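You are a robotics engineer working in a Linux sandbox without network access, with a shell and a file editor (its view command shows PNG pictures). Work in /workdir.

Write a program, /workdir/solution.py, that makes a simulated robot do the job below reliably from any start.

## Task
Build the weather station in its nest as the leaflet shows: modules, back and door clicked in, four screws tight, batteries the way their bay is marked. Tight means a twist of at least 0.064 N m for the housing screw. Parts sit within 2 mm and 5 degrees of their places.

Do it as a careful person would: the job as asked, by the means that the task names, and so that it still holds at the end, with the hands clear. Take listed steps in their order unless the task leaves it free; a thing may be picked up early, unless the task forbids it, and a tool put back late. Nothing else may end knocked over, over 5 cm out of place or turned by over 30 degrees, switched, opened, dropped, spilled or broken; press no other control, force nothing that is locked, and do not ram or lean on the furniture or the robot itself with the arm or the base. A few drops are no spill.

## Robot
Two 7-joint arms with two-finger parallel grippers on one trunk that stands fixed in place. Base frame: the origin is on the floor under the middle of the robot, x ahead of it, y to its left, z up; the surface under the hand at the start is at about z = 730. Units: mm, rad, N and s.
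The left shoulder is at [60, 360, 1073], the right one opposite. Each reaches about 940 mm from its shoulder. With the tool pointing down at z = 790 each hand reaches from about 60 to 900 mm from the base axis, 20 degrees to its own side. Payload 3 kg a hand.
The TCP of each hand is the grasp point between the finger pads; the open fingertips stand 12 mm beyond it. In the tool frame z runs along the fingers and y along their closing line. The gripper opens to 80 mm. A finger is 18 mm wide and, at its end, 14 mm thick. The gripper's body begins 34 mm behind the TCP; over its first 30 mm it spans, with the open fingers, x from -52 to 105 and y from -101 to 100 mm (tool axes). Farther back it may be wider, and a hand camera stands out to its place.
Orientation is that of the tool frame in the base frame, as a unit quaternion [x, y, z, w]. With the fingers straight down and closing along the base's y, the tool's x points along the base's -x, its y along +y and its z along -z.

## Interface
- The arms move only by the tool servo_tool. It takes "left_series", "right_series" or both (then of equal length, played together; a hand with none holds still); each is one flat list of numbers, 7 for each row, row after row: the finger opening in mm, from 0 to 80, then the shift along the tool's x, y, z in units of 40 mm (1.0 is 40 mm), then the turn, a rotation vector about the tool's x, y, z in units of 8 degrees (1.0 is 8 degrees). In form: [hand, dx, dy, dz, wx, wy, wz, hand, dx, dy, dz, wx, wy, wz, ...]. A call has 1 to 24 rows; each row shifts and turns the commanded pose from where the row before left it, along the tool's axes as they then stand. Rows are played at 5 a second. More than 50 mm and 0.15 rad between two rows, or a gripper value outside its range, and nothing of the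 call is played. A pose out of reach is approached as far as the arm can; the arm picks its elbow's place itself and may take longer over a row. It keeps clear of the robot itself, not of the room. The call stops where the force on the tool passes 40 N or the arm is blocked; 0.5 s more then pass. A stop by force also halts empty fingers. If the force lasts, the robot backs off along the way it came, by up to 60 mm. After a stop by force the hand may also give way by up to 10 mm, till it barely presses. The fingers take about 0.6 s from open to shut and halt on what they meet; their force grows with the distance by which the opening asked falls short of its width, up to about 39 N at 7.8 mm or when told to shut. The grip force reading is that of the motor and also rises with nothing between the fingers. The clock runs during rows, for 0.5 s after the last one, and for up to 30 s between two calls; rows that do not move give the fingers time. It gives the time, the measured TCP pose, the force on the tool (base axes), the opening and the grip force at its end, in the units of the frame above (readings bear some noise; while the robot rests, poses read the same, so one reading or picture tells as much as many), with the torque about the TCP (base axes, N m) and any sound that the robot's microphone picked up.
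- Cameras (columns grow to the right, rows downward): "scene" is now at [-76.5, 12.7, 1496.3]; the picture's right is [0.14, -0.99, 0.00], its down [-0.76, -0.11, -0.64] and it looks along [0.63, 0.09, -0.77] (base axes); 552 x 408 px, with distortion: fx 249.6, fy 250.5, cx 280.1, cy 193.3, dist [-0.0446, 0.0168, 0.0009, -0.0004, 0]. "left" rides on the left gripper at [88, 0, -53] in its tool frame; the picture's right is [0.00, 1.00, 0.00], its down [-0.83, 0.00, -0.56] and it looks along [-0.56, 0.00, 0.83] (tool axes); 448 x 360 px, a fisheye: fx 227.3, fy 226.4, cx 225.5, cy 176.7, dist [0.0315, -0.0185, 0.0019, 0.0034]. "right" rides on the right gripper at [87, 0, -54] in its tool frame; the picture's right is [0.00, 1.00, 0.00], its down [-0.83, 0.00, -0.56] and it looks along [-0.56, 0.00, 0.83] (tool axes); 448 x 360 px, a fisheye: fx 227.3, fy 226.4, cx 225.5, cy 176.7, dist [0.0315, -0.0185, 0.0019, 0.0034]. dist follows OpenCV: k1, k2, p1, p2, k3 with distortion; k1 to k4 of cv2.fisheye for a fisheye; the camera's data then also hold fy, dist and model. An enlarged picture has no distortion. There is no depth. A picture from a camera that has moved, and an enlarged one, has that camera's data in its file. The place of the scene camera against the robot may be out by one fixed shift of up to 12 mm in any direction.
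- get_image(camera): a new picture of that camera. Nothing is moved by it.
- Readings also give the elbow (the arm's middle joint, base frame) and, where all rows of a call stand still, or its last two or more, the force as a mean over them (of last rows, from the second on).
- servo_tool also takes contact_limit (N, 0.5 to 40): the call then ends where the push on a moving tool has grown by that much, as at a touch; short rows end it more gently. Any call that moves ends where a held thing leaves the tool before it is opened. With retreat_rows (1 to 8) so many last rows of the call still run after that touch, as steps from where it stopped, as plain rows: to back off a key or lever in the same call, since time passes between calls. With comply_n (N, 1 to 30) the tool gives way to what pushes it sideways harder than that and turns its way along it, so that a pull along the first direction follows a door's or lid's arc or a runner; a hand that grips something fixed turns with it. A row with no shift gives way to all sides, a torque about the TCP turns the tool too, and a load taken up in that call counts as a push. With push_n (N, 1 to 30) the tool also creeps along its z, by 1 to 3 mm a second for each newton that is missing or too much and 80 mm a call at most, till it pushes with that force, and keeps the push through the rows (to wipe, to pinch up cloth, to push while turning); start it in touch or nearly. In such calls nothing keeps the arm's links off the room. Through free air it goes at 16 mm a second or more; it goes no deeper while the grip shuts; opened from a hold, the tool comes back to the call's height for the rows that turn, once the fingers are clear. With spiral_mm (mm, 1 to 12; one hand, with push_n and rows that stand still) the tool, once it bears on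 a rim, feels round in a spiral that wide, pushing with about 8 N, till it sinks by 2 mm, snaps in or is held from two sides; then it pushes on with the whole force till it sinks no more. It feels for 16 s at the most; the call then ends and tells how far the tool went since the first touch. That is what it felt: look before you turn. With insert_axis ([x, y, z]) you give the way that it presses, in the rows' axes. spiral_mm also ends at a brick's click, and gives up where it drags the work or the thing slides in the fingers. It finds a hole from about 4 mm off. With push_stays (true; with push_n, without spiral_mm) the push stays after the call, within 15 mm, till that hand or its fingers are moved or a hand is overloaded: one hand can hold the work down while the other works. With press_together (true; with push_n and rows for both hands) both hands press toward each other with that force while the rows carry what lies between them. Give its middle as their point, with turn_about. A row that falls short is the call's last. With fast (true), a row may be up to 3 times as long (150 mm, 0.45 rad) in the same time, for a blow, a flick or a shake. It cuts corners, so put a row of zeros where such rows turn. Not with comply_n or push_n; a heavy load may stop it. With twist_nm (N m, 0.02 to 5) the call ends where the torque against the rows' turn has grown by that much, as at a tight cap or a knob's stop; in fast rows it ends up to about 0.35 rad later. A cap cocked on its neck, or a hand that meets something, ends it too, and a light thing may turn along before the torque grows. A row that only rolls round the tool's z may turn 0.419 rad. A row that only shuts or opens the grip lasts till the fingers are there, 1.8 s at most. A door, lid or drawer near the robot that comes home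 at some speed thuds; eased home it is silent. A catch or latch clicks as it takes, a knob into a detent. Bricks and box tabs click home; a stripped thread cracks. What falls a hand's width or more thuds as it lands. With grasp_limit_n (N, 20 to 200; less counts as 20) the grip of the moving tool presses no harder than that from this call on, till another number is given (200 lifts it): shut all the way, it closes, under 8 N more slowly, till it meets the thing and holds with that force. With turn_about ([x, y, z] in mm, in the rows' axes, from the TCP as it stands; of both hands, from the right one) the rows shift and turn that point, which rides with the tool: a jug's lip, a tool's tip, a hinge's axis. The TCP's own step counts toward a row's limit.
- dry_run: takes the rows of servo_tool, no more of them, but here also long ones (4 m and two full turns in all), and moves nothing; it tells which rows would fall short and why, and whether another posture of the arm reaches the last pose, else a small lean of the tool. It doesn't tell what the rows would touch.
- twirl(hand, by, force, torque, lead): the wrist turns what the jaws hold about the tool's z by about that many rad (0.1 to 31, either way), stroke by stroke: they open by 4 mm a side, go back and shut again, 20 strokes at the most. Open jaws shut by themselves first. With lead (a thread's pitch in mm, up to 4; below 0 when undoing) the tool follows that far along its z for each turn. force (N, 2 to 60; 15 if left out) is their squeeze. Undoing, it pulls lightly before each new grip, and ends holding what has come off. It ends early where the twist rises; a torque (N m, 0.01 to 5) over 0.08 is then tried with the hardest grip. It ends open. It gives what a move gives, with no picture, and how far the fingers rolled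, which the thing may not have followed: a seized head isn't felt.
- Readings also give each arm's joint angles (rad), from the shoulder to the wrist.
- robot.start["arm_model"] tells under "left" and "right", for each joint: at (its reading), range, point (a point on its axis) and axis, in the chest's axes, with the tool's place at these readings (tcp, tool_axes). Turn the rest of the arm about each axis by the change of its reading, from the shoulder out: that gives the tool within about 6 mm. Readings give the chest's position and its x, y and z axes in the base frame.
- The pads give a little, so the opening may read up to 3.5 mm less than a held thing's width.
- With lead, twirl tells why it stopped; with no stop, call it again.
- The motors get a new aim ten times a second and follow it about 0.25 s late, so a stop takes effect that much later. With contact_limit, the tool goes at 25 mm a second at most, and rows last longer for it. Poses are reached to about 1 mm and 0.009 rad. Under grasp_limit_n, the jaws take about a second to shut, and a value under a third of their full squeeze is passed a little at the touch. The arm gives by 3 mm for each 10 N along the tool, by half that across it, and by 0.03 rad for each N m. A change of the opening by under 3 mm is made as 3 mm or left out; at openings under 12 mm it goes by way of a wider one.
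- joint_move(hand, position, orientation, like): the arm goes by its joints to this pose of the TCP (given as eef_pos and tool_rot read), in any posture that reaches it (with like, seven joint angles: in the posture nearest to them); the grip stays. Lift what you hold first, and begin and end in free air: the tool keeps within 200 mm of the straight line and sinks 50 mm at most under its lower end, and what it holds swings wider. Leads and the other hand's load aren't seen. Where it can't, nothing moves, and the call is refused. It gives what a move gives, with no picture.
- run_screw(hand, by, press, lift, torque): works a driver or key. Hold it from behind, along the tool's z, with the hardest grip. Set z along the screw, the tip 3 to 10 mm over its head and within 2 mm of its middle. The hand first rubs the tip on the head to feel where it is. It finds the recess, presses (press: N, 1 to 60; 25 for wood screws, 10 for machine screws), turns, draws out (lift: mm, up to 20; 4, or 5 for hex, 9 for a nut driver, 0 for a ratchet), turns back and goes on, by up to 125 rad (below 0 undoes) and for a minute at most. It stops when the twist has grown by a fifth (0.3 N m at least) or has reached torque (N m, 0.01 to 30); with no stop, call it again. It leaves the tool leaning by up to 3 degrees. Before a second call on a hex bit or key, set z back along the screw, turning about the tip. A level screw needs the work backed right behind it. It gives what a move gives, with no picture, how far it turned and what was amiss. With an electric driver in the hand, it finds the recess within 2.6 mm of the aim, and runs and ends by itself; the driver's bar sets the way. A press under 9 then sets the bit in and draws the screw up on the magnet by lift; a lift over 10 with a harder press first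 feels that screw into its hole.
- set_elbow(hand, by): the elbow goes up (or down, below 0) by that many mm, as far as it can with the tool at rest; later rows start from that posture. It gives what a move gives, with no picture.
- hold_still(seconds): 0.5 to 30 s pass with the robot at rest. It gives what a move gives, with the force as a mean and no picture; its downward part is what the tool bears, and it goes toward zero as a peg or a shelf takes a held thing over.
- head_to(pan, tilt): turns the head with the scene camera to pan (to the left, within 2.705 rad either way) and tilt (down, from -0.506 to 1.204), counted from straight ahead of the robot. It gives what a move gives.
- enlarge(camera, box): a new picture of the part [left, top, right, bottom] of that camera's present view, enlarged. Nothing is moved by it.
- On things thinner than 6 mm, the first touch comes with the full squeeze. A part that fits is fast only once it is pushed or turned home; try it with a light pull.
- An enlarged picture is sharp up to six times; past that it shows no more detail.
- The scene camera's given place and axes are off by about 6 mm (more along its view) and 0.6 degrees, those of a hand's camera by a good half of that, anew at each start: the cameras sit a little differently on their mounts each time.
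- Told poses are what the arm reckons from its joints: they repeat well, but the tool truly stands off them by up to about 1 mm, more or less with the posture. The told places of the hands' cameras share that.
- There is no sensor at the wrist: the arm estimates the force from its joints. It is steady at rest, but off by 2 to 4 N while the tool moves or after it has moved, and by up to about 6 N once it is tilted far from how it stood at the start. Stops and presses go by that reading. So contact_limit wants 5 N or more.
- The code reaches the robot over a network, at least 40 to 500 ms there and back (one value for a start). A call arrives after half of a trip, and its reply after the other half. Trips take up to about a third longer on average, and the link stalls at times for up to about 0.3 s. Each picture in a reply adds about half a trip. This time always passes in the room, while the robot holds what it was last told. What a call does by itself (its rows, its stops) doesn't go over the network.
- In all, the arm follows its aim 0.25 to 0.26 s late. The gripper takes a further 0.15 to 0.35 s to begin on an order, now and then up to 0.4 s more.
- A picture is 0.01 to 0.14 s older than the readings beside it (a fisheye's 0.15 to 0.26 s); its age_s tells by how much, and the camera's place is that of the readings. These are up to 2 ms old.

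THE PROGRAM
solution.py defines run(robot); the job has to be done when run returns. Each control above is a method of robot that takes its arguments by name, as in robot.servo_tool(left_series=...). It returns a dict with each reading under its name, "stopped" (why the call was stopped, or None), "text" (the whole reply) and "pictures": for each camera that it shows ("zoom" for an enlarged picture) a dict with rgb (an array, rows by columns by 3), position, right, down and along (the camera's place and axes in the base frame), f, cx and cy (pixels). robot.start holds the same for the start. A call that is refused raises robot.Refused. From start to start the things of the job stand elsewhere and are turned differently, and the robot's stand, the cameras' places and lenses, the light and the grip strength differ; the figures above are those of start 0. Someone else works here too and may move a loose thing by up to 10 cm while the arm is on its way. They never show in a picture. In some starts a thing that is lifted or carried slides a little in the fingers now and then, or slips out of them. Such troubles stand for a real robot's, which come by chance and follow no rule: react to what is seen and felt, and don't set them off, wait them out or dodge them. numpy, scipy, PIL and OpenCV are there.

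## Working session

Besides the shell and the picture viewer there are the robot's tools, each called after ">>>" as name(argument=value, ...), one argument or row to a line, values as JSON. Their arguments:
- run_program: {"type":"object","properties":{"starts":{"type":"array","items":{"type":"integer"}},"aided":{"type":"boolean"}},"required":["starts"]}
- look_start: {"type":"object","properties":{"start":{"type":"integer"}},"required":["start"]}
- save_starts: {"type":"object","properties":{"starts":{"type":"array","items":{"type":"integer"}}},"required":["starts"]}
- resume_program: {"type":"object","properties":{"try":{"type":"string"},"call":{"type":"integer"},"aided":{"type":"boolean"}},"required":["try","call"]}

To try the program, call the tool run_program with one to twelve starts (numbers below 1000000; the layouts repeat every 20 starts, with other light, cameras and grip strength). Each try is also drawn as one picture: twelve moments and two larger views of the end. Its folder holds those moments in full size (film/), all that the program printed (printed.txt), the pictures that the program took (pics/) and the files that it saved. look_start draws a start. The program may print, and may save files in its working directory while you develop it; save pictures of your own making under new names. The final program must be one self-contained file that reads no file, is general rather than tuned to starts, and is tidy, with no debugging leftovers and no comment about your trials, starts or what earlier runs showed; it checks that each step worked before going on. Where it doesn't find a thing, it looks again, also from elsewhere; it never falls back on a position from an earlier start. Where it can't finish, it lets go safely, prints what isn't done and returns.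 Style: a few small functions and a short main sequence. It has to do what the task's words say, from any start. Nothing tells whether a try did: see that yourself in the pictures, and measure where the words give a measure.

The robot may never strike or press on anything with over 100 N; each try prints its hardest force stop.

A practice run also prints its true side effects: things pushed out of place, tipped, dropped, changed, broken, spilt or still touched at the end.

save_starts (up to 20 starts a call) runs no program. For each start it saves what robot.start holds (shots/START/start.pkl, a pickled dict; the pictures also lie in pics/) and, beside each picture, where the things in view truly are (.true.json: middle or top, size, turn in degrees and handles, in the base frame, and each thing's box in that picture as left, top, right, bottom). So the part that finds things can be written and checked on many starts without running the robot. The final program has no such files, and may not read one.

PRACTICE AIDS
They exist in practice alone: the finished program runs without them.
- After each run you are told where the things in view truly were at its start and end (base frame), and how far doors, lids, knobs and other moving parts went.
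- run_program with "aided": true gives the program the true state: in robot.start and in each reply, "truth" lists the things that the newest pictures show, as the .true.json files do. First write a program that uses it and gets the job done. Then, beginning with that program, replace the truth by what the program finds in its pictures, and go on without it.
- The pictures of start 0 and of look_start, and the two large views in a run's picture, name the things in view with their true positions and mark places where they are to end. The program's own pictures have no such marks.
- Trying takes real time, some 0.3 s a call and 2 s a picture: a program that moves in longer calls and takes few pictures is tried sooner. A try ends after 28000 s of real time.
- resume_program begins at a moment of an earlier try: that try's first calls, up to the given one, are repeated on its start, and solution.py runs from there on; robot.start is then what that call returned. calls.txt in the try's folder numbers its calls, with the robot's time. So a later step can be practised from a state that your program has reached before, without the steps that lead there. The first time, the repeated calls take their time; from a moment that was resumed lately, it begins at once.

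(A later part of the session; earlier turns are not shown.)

View /workdir/dev/m.png

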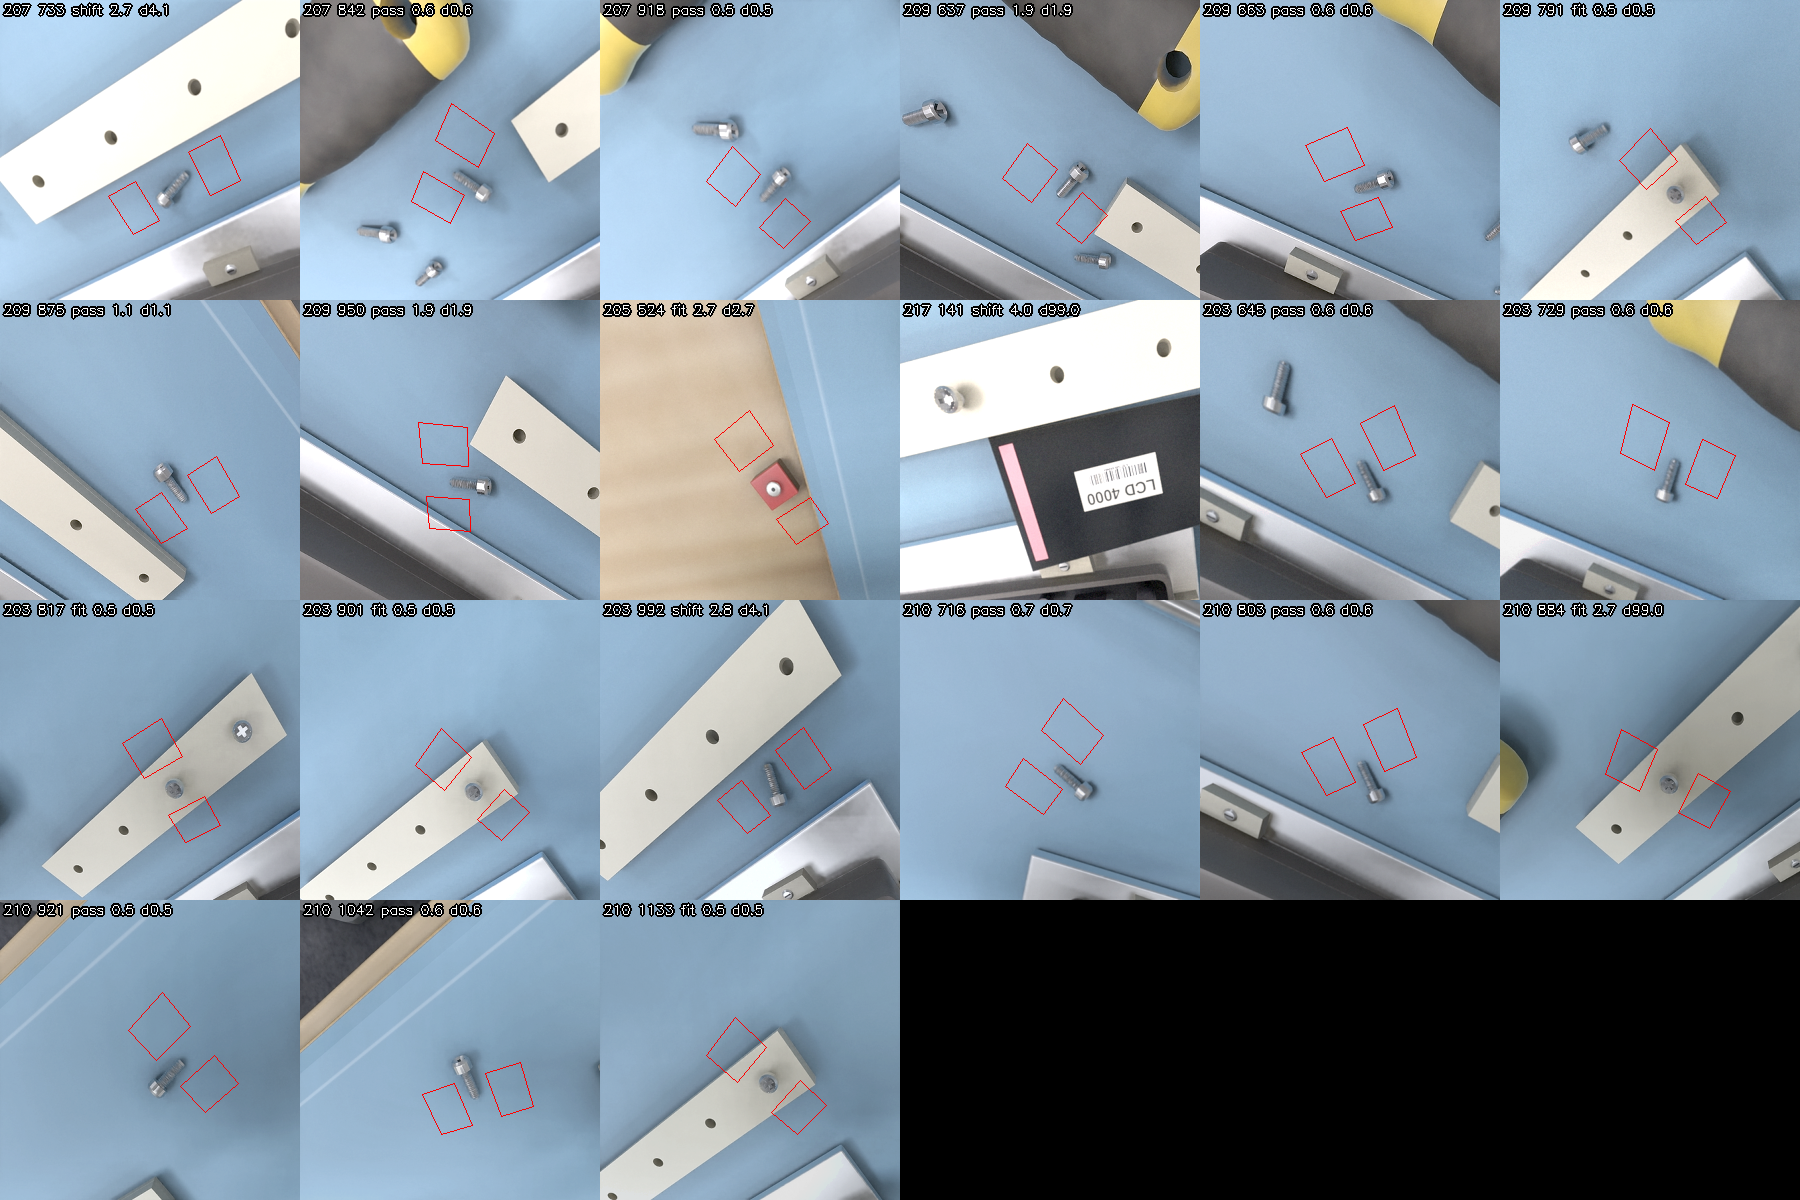

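```bash
cd /workdir && ls && wc -l src/*.py && cat src/a_*.py src/b_*.py
```

```text
build.py
dev
pics
runs
shots
solution.py
src
src_bak1
start0
truth.txt
   73 src/a_poses.py
   98 src/b_shapes.py
  263 src/c_vision.py
  107 src/d_parts.py
  277 src/e_robot.py
  174 src/f_find.py
  260 src/g_handle.py
  131 src/h_job.py
 1383 total
import contextlib
import copy
import itertools
from dataclasses import dataclass

import cv2
import numpy as np
from scipy.ndimage import gaussian_filter1d
from scipy.spatial.transform import Rotation

inv, norm = np.linalg.inv, np.linalg.norm


class Trouble(Exception):
    """A step did not work out, and may be tried again."""


class Lost(Exception):
    """The job can't go on."""


# ------------------------------------------------- poses: 4x4, in mm and degrees

def at(x=0.0, y=0.0, z=0.0):
    T = np.eye(4)
    T[:3, 3] = x, y, z
    return T


def turn(x=0.0, y=0.0, z=0.0):
    """A rotation, given by its rotation vector."""
    T = np.eye(4)
    T[:3, :3] = Rotation.from_rotvec([x, y, z], degrees=True).as_matrix()
    return T


def nudge(six):
    return at(*six[:3]) @ turn(*six[3:])


def rotvec(T):
    return Rotation.from_matrix(T[:3, :3]).as_rotvec(degrees=True)


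def apply(T, points):
    return np.asarray(points, float) @ T[:3, :3].T + T[:3, 3]


def wrap(angle, middle=0.0):
    return (angle - middle + 180) % 360 - 180 + middle


def lean_and_yaw(T):
    """Splits a rotation into a yaw and a following lean about a level axis."""
    axis = np.cross([0, 0, 1], T[:3, 2])
    lean = axis / (norm(axis) + 1e-9) * np.degrees(np.arctan2(norm(axis), T[2, 2]))
    rest = turn(*-lean) @ T
    return lean, np.degrees(np.arctan2(rest[1, 0], rest[0, 0]))


def yaw_of(tool):
    return lean_and_yaw(tool @ DOWN)[1]


def hand_at(point, yaw):
    """The tool pointing down; at yaw 0 it closes along y, its camera toward the robot."""
    return at(*point) @ turn(z=yaw) @ DOWN


DOWN = turn(y=180)
UP = np.array([0.0, 0.0, 1.0])


# ------------------------------------------------- what things look like
# A shape is a list of convex solids of one colour each. Its frame is the station's (y along
# it toward the battery bay, z up), with the origin in the middle of its underside.

COLOURS = dict(black=(44, 44, 46), grey=(90, 88, 89), white=(213, 215, 216), steel=(144, 146, 147),
               brass=(172, 170, 149), copper=(184, 134, 85), orange=(137, 79, 46), red=(166, 80, 79),
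               pink=(230, 173, 189), yellow=(230, 186, 92), green=(48, 100, 63), blue=(54, 77, 144),
               zinc=(112, 118, 130), nickel=(125, 123, 120), cream=(216, 212, 200), mat=(125, 162, 195),
               wood=(218, 190, 152), mirror=(np.nan,) * 3)
SPREADS = dict(black=(0.3, 0.25), white=(0.2, 0.08), nickel=(0.22, 0.1), cream=(0.16, 0.08), mat=(0.4, 0.065),
               wood=(0.4, 0.065))
BENCH = "mat", "wood", "cream"


@dataclass
class Solid:
    colour: str
    corners: np.ndarray


def prism(colour, outline, *levels):
    return Solid(colour, np.array([(x, y, z) for z in levels for x, y in outline], float))


def lathe(colour, *rings, squareness=2.0):
    """A round solid, or a squarish one, through rings of (radius, z)."""
    section = np.array(disc(1)) / norm(disc(1), squareness, axis=1, keepdims=True)
    return Solid(colour, np.array([(x, y, z) for radius, z in rings for x, y in radius * section]))


def tin(outline, bottom, top):
    """A metal body: its sides mirror what is near, so only its top has a known look."""
    return [prism("mirror", outline, bottom, top), prism("steel", outline, top)]


def rect(width, length, x=0.0, y=0.0):
    return [(x + i * width / 2, y + j * length / 2) for i in (-1, 1) for j in (-1, 1)]


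def disc(radius, x=0.0, y=0.0):
    return [(x + radius * np.cos(a), y + radius * np.sin(a)) for a in np.arange(24) * np.pi / 12]


def mirrored(half):
    return [(side * x, y) for x, y in half for side in (-1, 1)]


def socket(colour, width, length, y):
    """The four walls on the board round a module of this size."""
    walls = [rect(width + 4, 1.5, 0, y + side * (length / 2 + 1.25)) for side in (-1, 1)]
    walls += [rect(1.5, length + 4, side * (width / 2 + 1.25), y) for side in (-1, 1)]
    return [prism(colour, wall, 1.6, 5.3) for wall in walls]


def corners_of(shape):
    return np.vstack([solid.corners for solid in shape])


HOLES = [(-28, -96), (28, -96), (-18, 106), (18, 106)]
CASE = mirrored([(6, -117.4), (17, -116.1), (29, -113.4), (40.5, -109.3), (42.3, -106.3), (29.3, 112.2),
                 (28.2, 116.2), (23, 117.5)])
PANEL = mirrored([(24.9, -76.8), (17.4, 76.8)])

FRONT = ([prism("grey", CASE, 3, 13.7)] + [prism("grey", disc(3.8, *hole), 14, 31.9) for hole in HOLES]
         + [prism("yellow", disc(2.85, *hole), 31.9) for hole in HOLES])
NEST = [prism("white", rect(111, 259), -2.6, 0)] + FRONT
GLASS = [prism("mirror", PANEL, 0, 3), prism("black", PANEL, 3), prism("pink", rect(42.2, 5.2, 0, -71.6), 3),
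         prism("white", rect(14.1, 30.1, 0, -35), 3)]
BACKLIGHT = [prism("white", PANEL, 0, 3), prism("yellow", rect(43.8, 6.1, 0, -74.2), 3)]
SPEAKER = [prism("brass", disc(13), 0, 2.8), *tin(disc(7.4), 2.8, 13), prism("black", disc(4.9), 13)]
BOARD = [prism("green", rect(55, 146), 0, 1.6), prism("black", rect(12, 12, 0, 55), 1.6, 2.4),
         *socket("white", 14, 14, -56), *socket("white", 30, 18, -28.1), *socket("black", 40, 12, 1),
         *tin(rect(18, 18, 0, 26), 1.6, 11.5)]
PRESSURE = [prism("black", rect(13.8, 13.8), 0, 7.8), prism("red", rect(13.8, 13.8), 7.8, 9.3),
            *tin(disc(3), 9.3, 11.5)]
RADIO = [prism("black", rect(29.8, 17.8), 0, 6.2), prism("blue", rect(29.8, 17.8), 6.2, 7.7),
         *tin(rect(11, 10, -6.5), 7.7, 10.8), prism("mirror", rect(6, 17, 9), 7.7, 14)]
KEYS = [prism("orange", rect(39.4, 11.8), 0, 12.6)] + [prism("orange", rect(6, 6, 9.75 * k - 14.6), 12.6, 20.5)
                                                       for k in range(4)]
BACK = [prism("grey", CASE, 0, 22.2), prism("white", rect(34.1, 50.2, 0, -51.9), 24),
        prism("black", rect(39, 59.8, 0, 67), 24)] + [prism("black", disc(2.3, *hole), 24) for hole in HOLES]
SCREW = [lathe("zinc", (1.15, 0), (1.9, 0.9), (1.9, 11.8)), lathe("zinc", (3.5, 11.8), (3.5, 15), (2.8, 16))]
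RACKED = [prism("nickel", disc(1.9), 7, 11.8), Solid("nickel", SCREW[1].corners)]
BATTERY = [prism("black", disc(6.85), -24.8, 7.7), prism("copper", disc(6.85), 7.7, 23.3),
           prism("mirror", disc(2.7), 23.3, 25.3)]
DOOR = [prism("grey", rect(37.8, 58.9), 0, 2), prism("grey", rect(2.5, 24), 2, 6)]
DRIVER = [lathe("black", (0.6, 0), (2.6, 4), (2.6, 14)), prism("steel", disc(2.75), 14, 103),
          lathe("yellow", (11, 103), (12.4, 106), (12.6, 112), (12.3, 126), squareness=2.6),
          lathe("grey", (12.3, 126), (15.5, 145), (15.9, 155), (15.9, 187), squareness=2.6),
          lathe("yellow", (15.9, 187), (15.7, 196), (12.2, 201), (7, 203), squareness=2.6)]


def fingers(opening):
    """What the hand itself hides from its camera, in the tool frame."""
    pads = [rect(19, 16, 0, side * (opening / 2 + 7.5)) for side in (-1, 1)]
    arms = [rect(24, 36, 0, side * (opening / 2 + 23)) for side in (-1, 1)]
    return ([prism("black", pad, -8, 12.5) for pad in pads] + [prism("steel", arm, -34, -6) for arm in arms]
            + [prism("steel", rect(40, 200), -40, -33)])
```

```bash
cd /workdir && cat src/c_*.py src/d_*.py
```

```text
# ------------------------------------------------- seeing

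def tones(rgb):
    """Log brightness and two colour contrasts, which a change of light alters little."""
    r, g, b = np.moveaxis(np.log(np.asarray(rgb, np.float32) / 255 + 0.1), -1, 0)
    return np.stack([(r + g + b) / 3, r - g, (r + g) / 2 - b], -1)


def likeness(image, colour):
    """From 0 to 1. A colour spreads in brightness and in tint; nothing is darker than black or brighter than white."""
    tone = tones(COLOURS[colour])
    light, tint = SPREADS.get(colour, (0.35, 0.08 + 0.2 * norm(tone[1:])))
    off = (np.clip(image, np.float32([-1.3, -9, -9]), np.float32([-0.06, 9, 9])) - tone) / np.float32([light, tint, tint])
    return np.exp(-0.5 * (off ** 2).sum(-1))


def bareness(image, *colours):
    return np.max([likeness(image, colour) for colour in colours], axis=0)


def balance(rgb):
    """The gains that make the mat, the bluest large thing in a picture, look as it should."""
    mat = rgb[tones(rgb)[..., 2] <= np.percentile(tones(rgb)[..., 2], 3)]
    for _ in range(2):
        mat = rgb[likeness(tones(rgb * (COLOURS["mat"] / np.median(mat, axis=0))), "mat") > 0.5]
    return COLOURS["mat"] / np.median(mat, axis=0)


def balanced(rgb, gain):
    """A colour channel that was driven to its limit is taken to be as bright as any."""
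    return np.where(rgb > 245, (rgb * gain).max(-1, keepdims=True), rgb * gain)


def patch(middle, half, grain):
    """A level, square grid of points."""
    offsets = np.arange(-int(half / grain), int(half / grain) + 1) * grain
    return np.dstack(np.broadcast_arrays(offsets, -offsets[:, None], 0)) + middle


class View:
    """A pinhole picture with the pose of its camera; what can't be seen in it is NaN."""

    def __init__(self, image, camera, f, centre):
        self.image, self.camera, self.f, self.centre = image, camera, f, np.array(centre)

    def project(self, points, camera=None):
        seen = apply(inv(self.camera if camera is None else camera), points)
        return seen[..., :2] / np.maximum(seen[..., 2:], 5) * self.f + self.centre

    def grain_at(self, points):
        """Millimetres a pixel at that one of the points which is most in view."""
        middlemost = norm(self.project(points) - np.array(self.image.shape[1::-1]) / 2, axis=1).argmin()
        return max(apply(inv(self.camera), points[middlemost])[2], 50) / self.f

    def sample(self, pixels):
        return cv2.remap(self.image, pixels.astype(np.float32), None, cv2.INTER_LINEAR, borderValue=(np.nan,) * 3)

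    def draw(self, shape, pose):
        """Gives for each pixel the index of the solid in it (or -1), and the solids' outlines from far to near."""
        level = apply(inv(pose), self.camera[:3, 3])[2]
        away = [max(solid.corners[:, 2].min() - level, level - solid.corners[:, 2].max()) for solid in shape]
        index, outlines = np.full(self.image.shape[:2], -1, np.int16), {}
        for k in np.argsort(np.negative(away), kind="stable"):
            pixels = self.project(apply(pose, shape[k].corners)).astype(np.float32)
            hull = cv2.convexHull(pixels, returnPoints=False)[:, 0]
            cv2.fillConvexPoly(index, np.rint(pixels[hull] * 16).astype(np.int32), int(k), shift=4)
            outlines[k] = shape[k].corners[hull]
        return index, outlines

    def hide(self, shape, pose):
        hidden = (self.draw(shape, pose)[0] >= 0).astype(np.uint8)
        self.image[cv2.dilate(hidden, np.ones((5, 5))) > 0] = np.nan

    def from_above(self, middle, half, grain):
        """The view redrawn true to scale (grain in mm a pixel) for the level square round middle."""
        grid, n = patch(middle, half, grain), int(half / grain)
        dx, dy, height = self.camera[:3, 3] - middle
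        camera = at(*self.camera[:3, 3]) @ turn(x=180)
        return View(self.sample(self.project(grid)), camera, height / grain, (n + dx / grain, n - dy / grain))


def extent(shape):
    """The middle of a shape and its radius about it."""
    corners = corners_of(shape)
    middle = (corners.min(0) + corners.max(0)) / 2
    return middle, norm(corners - middle, axis=1).max()


def is_long(shape):
    return extent(shape)[1] > 45


def resemblance(like, index, shape):
    """For each place in the likeness maps: how well all colours of the drawn shape stand out there, and
    its silhouette from the bare bench."""
    around = cv2.dilate((index >= 0).astype(np.uint8), np.ones((7, 7))) > 0

    def contrast(image, mask):
        stencil = mask / mask.sum() - (around & ~mask) / (around & ~mask).sum()
        return np.maximum(cv2.matchTemplate(image, np.float32(stencil), cv2.TM_CCORR), 0)

    colours = np.array([solid.colour for solid in shape] + [""])[index]
    masks = {colour: colours == colour for colour in set(like) - {"mirror"} if (colours == colour).sum() > 24}
    weights = {colour: mask.sum() ** 0.3 for colour, mask in masks.items()}
    mean = sum(weights[c] * np.log(contrast(like[c], masks[c]) + 0.04) for c in masks) / sum(weights.values())
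    return np.cbrt(np.exp(2 * mean) * (contrast(like["thing"], index >= 0) + 0.15))


def search(view, shape, poses, reach):
    """Slides the shape level by up to reach from each of the poses; gives (score, pose) of the best places."""
    middle, radius = extent(shape)
    spot, grain = apply(poses[0], middle), max(radius / 22, 0.55)
    small, large = view.from_above(spot, 26 * grain, grain), view.from_above(spot, reach + 26 * grain, grain)
    like = {solid.colour: np.nan_to_num(likeness(large.image, solid.colour)) for solid in shape}
    like["thing"] = np.nan_to_num(1 - bareness(large.image, *BENCH[:2 if "white" in like else 3]))
    scores = np.array([resemblance(like, small.draw(shape, pose)[0], shape) for pose in poses])
    best, half = scores.max(0), len(scores[0]) // 2
    rows, columns = np.nonzero((best == cv2.dilate(best, np.ones((31, 31)))) & (best > 0.17))
    return [(best[r, c], at((c - half) * grain, (half - r) * grain) @ poses[scores[:, r, c].argmax()])
            for r, c in zip(rows, columns)]


def aloneness(view, shape, pose):
    """The share of bare bench in a band 2 to 4 mm outside the shape."""
    outside = (view.draw(shape, pose)[0] < 0).astype(np.uint8)
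    gap = cv2.distanceTransform(outside, cv2.DIST_L2, 3) * view.grain_at(apply(pose, corners_of(shape)))
    band = view.image[abs(gap - 3) < 1]
    return 1 - (bareness(band, *BENCH) < 0.3).sum() / max(len(band), 1)


def outline_points(view, shape, pose, spacing):
    """Points on the visible outlines, with their outward normals and the tones expected on either side."""
    index, outlines = view.draw(shape, pose)
    points, tangents, owners = [], [], []
    for k, corners in outlines.items():
        if shape[k].colour != "mirror":
            loop = np.vstack([corners, corners[:1]])
            steps = np.diff(loop, axis=0)
            way = np.r_[0, np.cumsum(norm(steps, axis=1))]
            marks = np.arange(spacing / 2, way[-1], spacing)
            points.append(np.stack([np.interp(marks, way, axis) for axis in loop.T], 1))
            tangents.append(steps[np.searchsorted(way, marks) - 1])
            owners += [k] * len(marks)
    points, owners = np.vstack(points), np.array(owners, int)
    pixels = view.project(apply(pose, points))
    along = view.project(apply(pose, points + np.vstack(tangents) / 1000)) - pixels
    normals = along[:, ::-1] * [1, -1] / (norm(along, axis=1, keepdims=True) + 1e-9)
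    inside, outside = (index[tuple(np.clip(np.rint(pixels + s * normals), 0, np.array(index.shape[::-1]) - 1)
                                   .astype(int).T[::-1])] for s in (-1.5, 2))
    order = np.r_[np.argsort(list(outlines)), -1]
    tone = np.vstack([tones([COLOURS[solid.colour] for solid in shape]), [np.nan] * 3])
    keep = (inside == owners) & (order[outside] < order[owners]) & (tone[outside] != tone[owners]).any(1)
    return points[keep], normals[keep], tone[owners][keep], tone[outside][keep]


@dataclass
class Edges:
    """Points of a shape, and the lines in a picture on which they were found."""
    view: View
    points: np.ndarray
    normals: np.ndarray
    found: np.ndarray
    grain: float
    sought: int

    def misfit(self, pose, camera=None):
        return ((self.view.project(apply(pose, self.points), camera) - self.found) * self.normals).sum(1) * self.grain


def find_edges(view, shape, pose, reach):
    """Looks up to reach mm to either side of the shape's outlines for the step in tone that belongs there."""
    grain = view.grain_at(apply(pose, corners_of(shape)))
    points, normals, inside, outside = outline_points(view, shape, pose, 4 * grain)
    if not len(points):
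        return Edges(view, points, normals, normals, grain, 0)
    span = int(reach / grain) + 4
    across, pixels = np.arange(-span, span + 1), view.project(apply(pose, points))
    lines = pixels[:, None] + across[:, None] * normals[:, None]
    profiles = sum(view.sample(lines + s * normals[:, None, ::-1] * [1, -1]) for s in (-1.3, 0, 1.3)) / 3
    seen = np.isfinite(profiles[:, span - 3:span + 4]).all((1, 2))
    contrast = np.where(np.isnan(outside), profiles[:, -3:].mean(1), outside) - inside
    contrast /= norm(contrast, axis=1, keepdims=True) + 1e-6
    slope = np.nan_to_num((gaussian_filter1d(profiles, 1, axis=1, order=1, truncate=2.5) * contrast[:, None]).sum(2))
    left, mid, right = slope[:, :-2], slope[:, 1:-1], slope[:, 2:]
    foreign = np.nan_to_num(norm(np.roll(profiles, 3, axis=1) - inside[:, None], axis=2), nan=1)
    trust = np.exp(-(across / span) ** 2) / (1 + (2 * foreign) ** 2)
    merit = (mid > left) * (mid >= right) * (mid > 0.02) * np.sqrt(abs(mid)) * trust[:, 1:-1]
    rows = np.nonzero(seen & (merit.max(1) > 0))[0]
    peak = rows, merit[rows].argmax(1)
    offset = across[1:-1][peak[1]] + (right - left)[peak] / (4 * mid - 2 * left - 2 * right)[peak]
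    return Edges(view, points[rows], normals[rows], pixels[rows] + offset[:, None] * normals[rows], grain, seen.sum())


def solve(misfits, start, freedom, reach):
    """Least squares in which stray misfits count little, and each picture as much as twelve good to 0.15 mm."""
    for _ in range(4):
        now = misfits(start)
        weights = np.hstack([np.sqrt(12 / max(len(m), 50) / (1 + (4 * m / reach) ** 2)) / 0.15 for m in now])
        slopes = [(np.hstack(misfits(start + step)) - np.hstack(now)) / 0.001 for step in np.eye(len(start)) * 0.001]
        start = start - np.linalg.lstsq(np.vstack([(slopes * weights).T, np.diag(1 / freedom)]),
                                        np.r_[np.hstack(now) * weights, start / freedom], rcond=None)[0]
    return start


def fit(views, shape, guess, freedom, reaches=(4, 3, 2, 1.2, 0.8, 0.8)):
    """The pose whose outlines suit the views best, and the share of them that is really seen there.

    freedom tells how far the guess may be out in base x, y, z and about them."""
    pivot = at(*apply(guess, extent(shape)[0]))
    six = np.zeros(6)

    def posed(six):
        return pivot @ nudge(six) @ inv(pivot) @ guess

    for reach in reaches:
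        edges = [find_edges(view, shape, posed(six), reach) for view in views]
        six = solve(lambda six: [e.misfit(posed(six)) for e in edges], six, freedom, reach)
    hits = sum((abs(e.misfit(posed(six))) < 0.25 + e.grain / 2).sum() for e in edges)
    return posed(six), hits / max(sum(e.sought for e in edges), 20)


def best_match(view, shape, poses, reach):
    if not (matches := search(view, shape, poses, reach)):
        raise Trouble("it is not to be seen")
    return max(matches, key=lambda match: match[0])[1]


def share_of(views, points, *colours):
    """The share of these points that some view shows in one of the colours, or that none shows at all."""
    shown = np.vstack([view.sample(view.project(points)[None]) for view in views])
    return 1 - np.mean(np.fmax.reduce(bareness(shown, *colours)) < 0.3)


def find_inserts(view, station):
    """The station's brass inserts, each taken to be the middle of the yellow within 17 mm of where it should be."""
    points, found = [], []
    for hole in HOLES:
        pixels = view.project(apply(station, patch((*hole, 32), 17, 0.5)))
        yellow = view.sample(pixels)[..., 2] > 0.4
        if yellow.sum() > 15:
            points += [(*hole, 32)] * 2
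            found += [np.median(pixels[yellow], axis=0)] * 2
    normals = np.tile(np.eye(2), (len(points) // 2, 1))
    return Edges(view, np.reshape(points, (-1, 3)), normals, np.reshape(found, (-1, 2)), 150 / view.f, 0)


def calibrate(views, station):
    """The correction to a hand camera's told pose, and the station's pose, from views all round the station."""
    told = [view.camera for view in views]
    freedom = np.array([5, 5, 5, 0.4, 0.4, 0.4, 20, 20, 0.01, 0.1, 0.1, 5])
    twelve = np.zeros(12)

    def misfits(twelve):
        return [e.misfit(station @ nudge(twelve[6:]), camera @ nudge(twelve[:6])) for e, camera in zip(edges, told)]

    for count, reach in [(4, 40), (8, 20), (12, 10), (12, 5), (12, 1.5), (12, 1.2), (12, 0.8)]:
        pose = station @ nudge(twelve[6:])
        for view, camera in zip(views, told):
            view.camera = camera @ nudge(twelve[:6])
        edges = [find_inserts(view, pose) if reach > 2 else find_edges(view, FRONT, pose, reach)
                 for view in views[:count]]
        twelve = solve(misfits, twelve, freedom, reach)
    return nudge(twelve[:6]), station @ nudge(twelve[6:])
# ------------------------------------------------- how each part is handled

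@dataclass
class Grip:
    """Where the fingertips go on a part, to "fit" it, to "pass" it to the other hand, or only to "shift" it.

    width is the opening that is read in the hold; slack, how much higher the fingers may be held up."""
    role: str
    tips: np.ndarray
    width: float
    opening: float
    slack: float = 2.0


def fitting(point, yaw, width, frame=np.eye(4)):
    """A grip from above, with the hand either way round."""
    return [Grip("fit", frame @ hand_at(point, yaw + flip), width, min(width + 11, 80)) for flip in (0, 180)]


def tipped(along, tilt):
    """The level frame at this point of the z axis of a part that lies tipped about its x."""
    return at(z=along) @ turn(x=-tilt)


def passing(tilt, along, depth, width, yaws=(-90,)):
    """A grip from above on a tipped part, which leaves room for the grip that fits it."""
    return [Grip("pass", tipped(along, tilt) @ hand_at((0, 0, -depth), yaw), width, width + 11) for yaw in yaws]


def resting(shape, *tilts):
    """The shape's poses over the origin of a level top, tipped about its x by these angles."""
    outlines = [apply(turn(x=tilt), corners_of(shape))[:, 1:] for tilt in tilts]
    return [(shape, at(0, -(yz.min(0) + yz.max(0))[0] / 2, -yz[:, 1].min()) @ turn(x=tilt))
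            for yz, tilt in zip(outlines, tilts)]


@dataclass
class Part:
    """stop: how far over its seat the part is let go; slack: how much higher it may be held up and yet be in.

    spin: the smallest turn about its z that leaves it the same.
    rests: the ways it may be laid out, each with what is then seen; tumbles: further ways after a fall."""
    name: str
    shape: list
    grips: list
    stop: float
    slack: float
    spin: int = 360
    rests: list = None
    tumbles: tuple = ()


glass = Part("display glass", GLASS, fitting((0, -4.7, 0.5), 90, 42.2), 10, 1.7)
backlight = Part("backlight", BACKLIGHT, fitting((0, -4.7, 0.5), 90, 42.2), 7, 1.7)
speaker = Part("speaker", SPEAKER,
               fitting((0, 0, 9.2), 0, 13) + passing(119, -5, 7, 25) + passing(180, 4, 0, 25),
               0, 2.1, spin=30, tumbles=(119, 180))
board = Part("main board", BOARD, fitting((0, 26, 3), 90, 17.2), 0, 2)
keys = Part("key block", KEYS,
            fitting((0, 0, 6), 90, 38.7) + passing(90, -5, 4, 38.7) + passing(180, 8, 0, 11, (0,)),
            0, 1.7, spin=180, tumbles=(90, 180))
radio = Part("radio module", RADIO,
             fitting((0, 0, 5), 90, 29) + passing(90, -5.8, 6, 29) + passing(-90, -5.8, 6, 29, (90,))
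             + passing(180, 6, 0, 17, (0, 180)),
             1, 1.4, tumbles=(90, -90, 180))
pressure = Part("pressure module", PRESSURE,
                fitting((0, 0, 5.4), 90, 13.2) + passing(90, -5.5, 5, 13.2) + passing(180, 3, 0, 13.2, (0,)),
                1, 1.4, spin=90, rests=resting(PRESSURE, 0, 90), tumbles=(180,))
back = Part("back", BACK, fitting((0, 10, 10), 90, 71), 1.5, 0.9)
screw = Part("screw", SCREW,
             fitting((0, 0, 11.8), 90, 6) + passing(80, -2, 1.2, 2) + passing(180, 7, 0, 2, (0,)),
             4, 3.5, spin=30, rests=[(RACKED, at(z=4))] + resting(SCREW, 80), tumbles=(180,))
battery = Part("battery", BATTERY, fitting((0, 0, -1.8), 90, 12.8, tipped(0, 90)), 11, 2.5, rests=resting(BATTERY, 90))
door = Part("battery door", DOOR, fitting((0, 0, 2.6), 90, 2), 1.3, 1.5, spin=180)
driver = Part("screwdriver", DRIVER, fitting((0, 0, 162.5), 90, 33.2) + passing(86.5, 126, 12, 28),
              0, 0, spin=90, rests=resting(DRIVER, 86.5))


@dataclass
class Base:
    """What a part is fitted to, and its pose in the station."""
    shape: list
    pose: np.ndarray


@dataclass
class Seat:
    """A part's pose on its base, and where the fingertips are when they have clicked it home."""
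    part: Part
    base: Base
    pose: np.ndarray
    press: np.ndarray = None


IN_FRONT, ON_BOARD, IN_BACK = Base(FRONT, at()), Base(BOARD, at(0, -3.15, 12.2)), Base(BACK, at(z=11))
HOUSING_SEATS = [
    Seat(glass, IN_FRONT, at(0, 15, 3.5)),
    Seat(backlight, IN_FRONT, at(0, 15, 6.5)),
    Seat(speaker, IN_FRONT, at(0, -96, 4)),
    Seat(board, IN_FRONT, ON_BOARD.pose),
    Seat(keys, ON_BOARD, at(0, 1, 1.6)),
    Seat(radio, ON_BOARD, at(0, -28, 1.6), hand_at((0, -28, 13.6), 90)),
    Seat(pressure, ON_BOARD, at(0, -55.9, 1.6), hand_at((0, -55.9, 13.6), 90)),
    Seat(back, IN_FRONT, IN_BACK.pose, hand_at((0, 20, 35), 90))]
SCREW_SEATS = [Seat(screw, IN_BACK, at(*hole, 12)) for hole in HOLES]
DOOR_SEAT = Seat(door, IN_BACK, at(0, 66.6, 21.7), hand_at((0, 66.6, 27.7), 0))
BAY_X, BAY_Y = (-9.1, 9.1), 66.5
```

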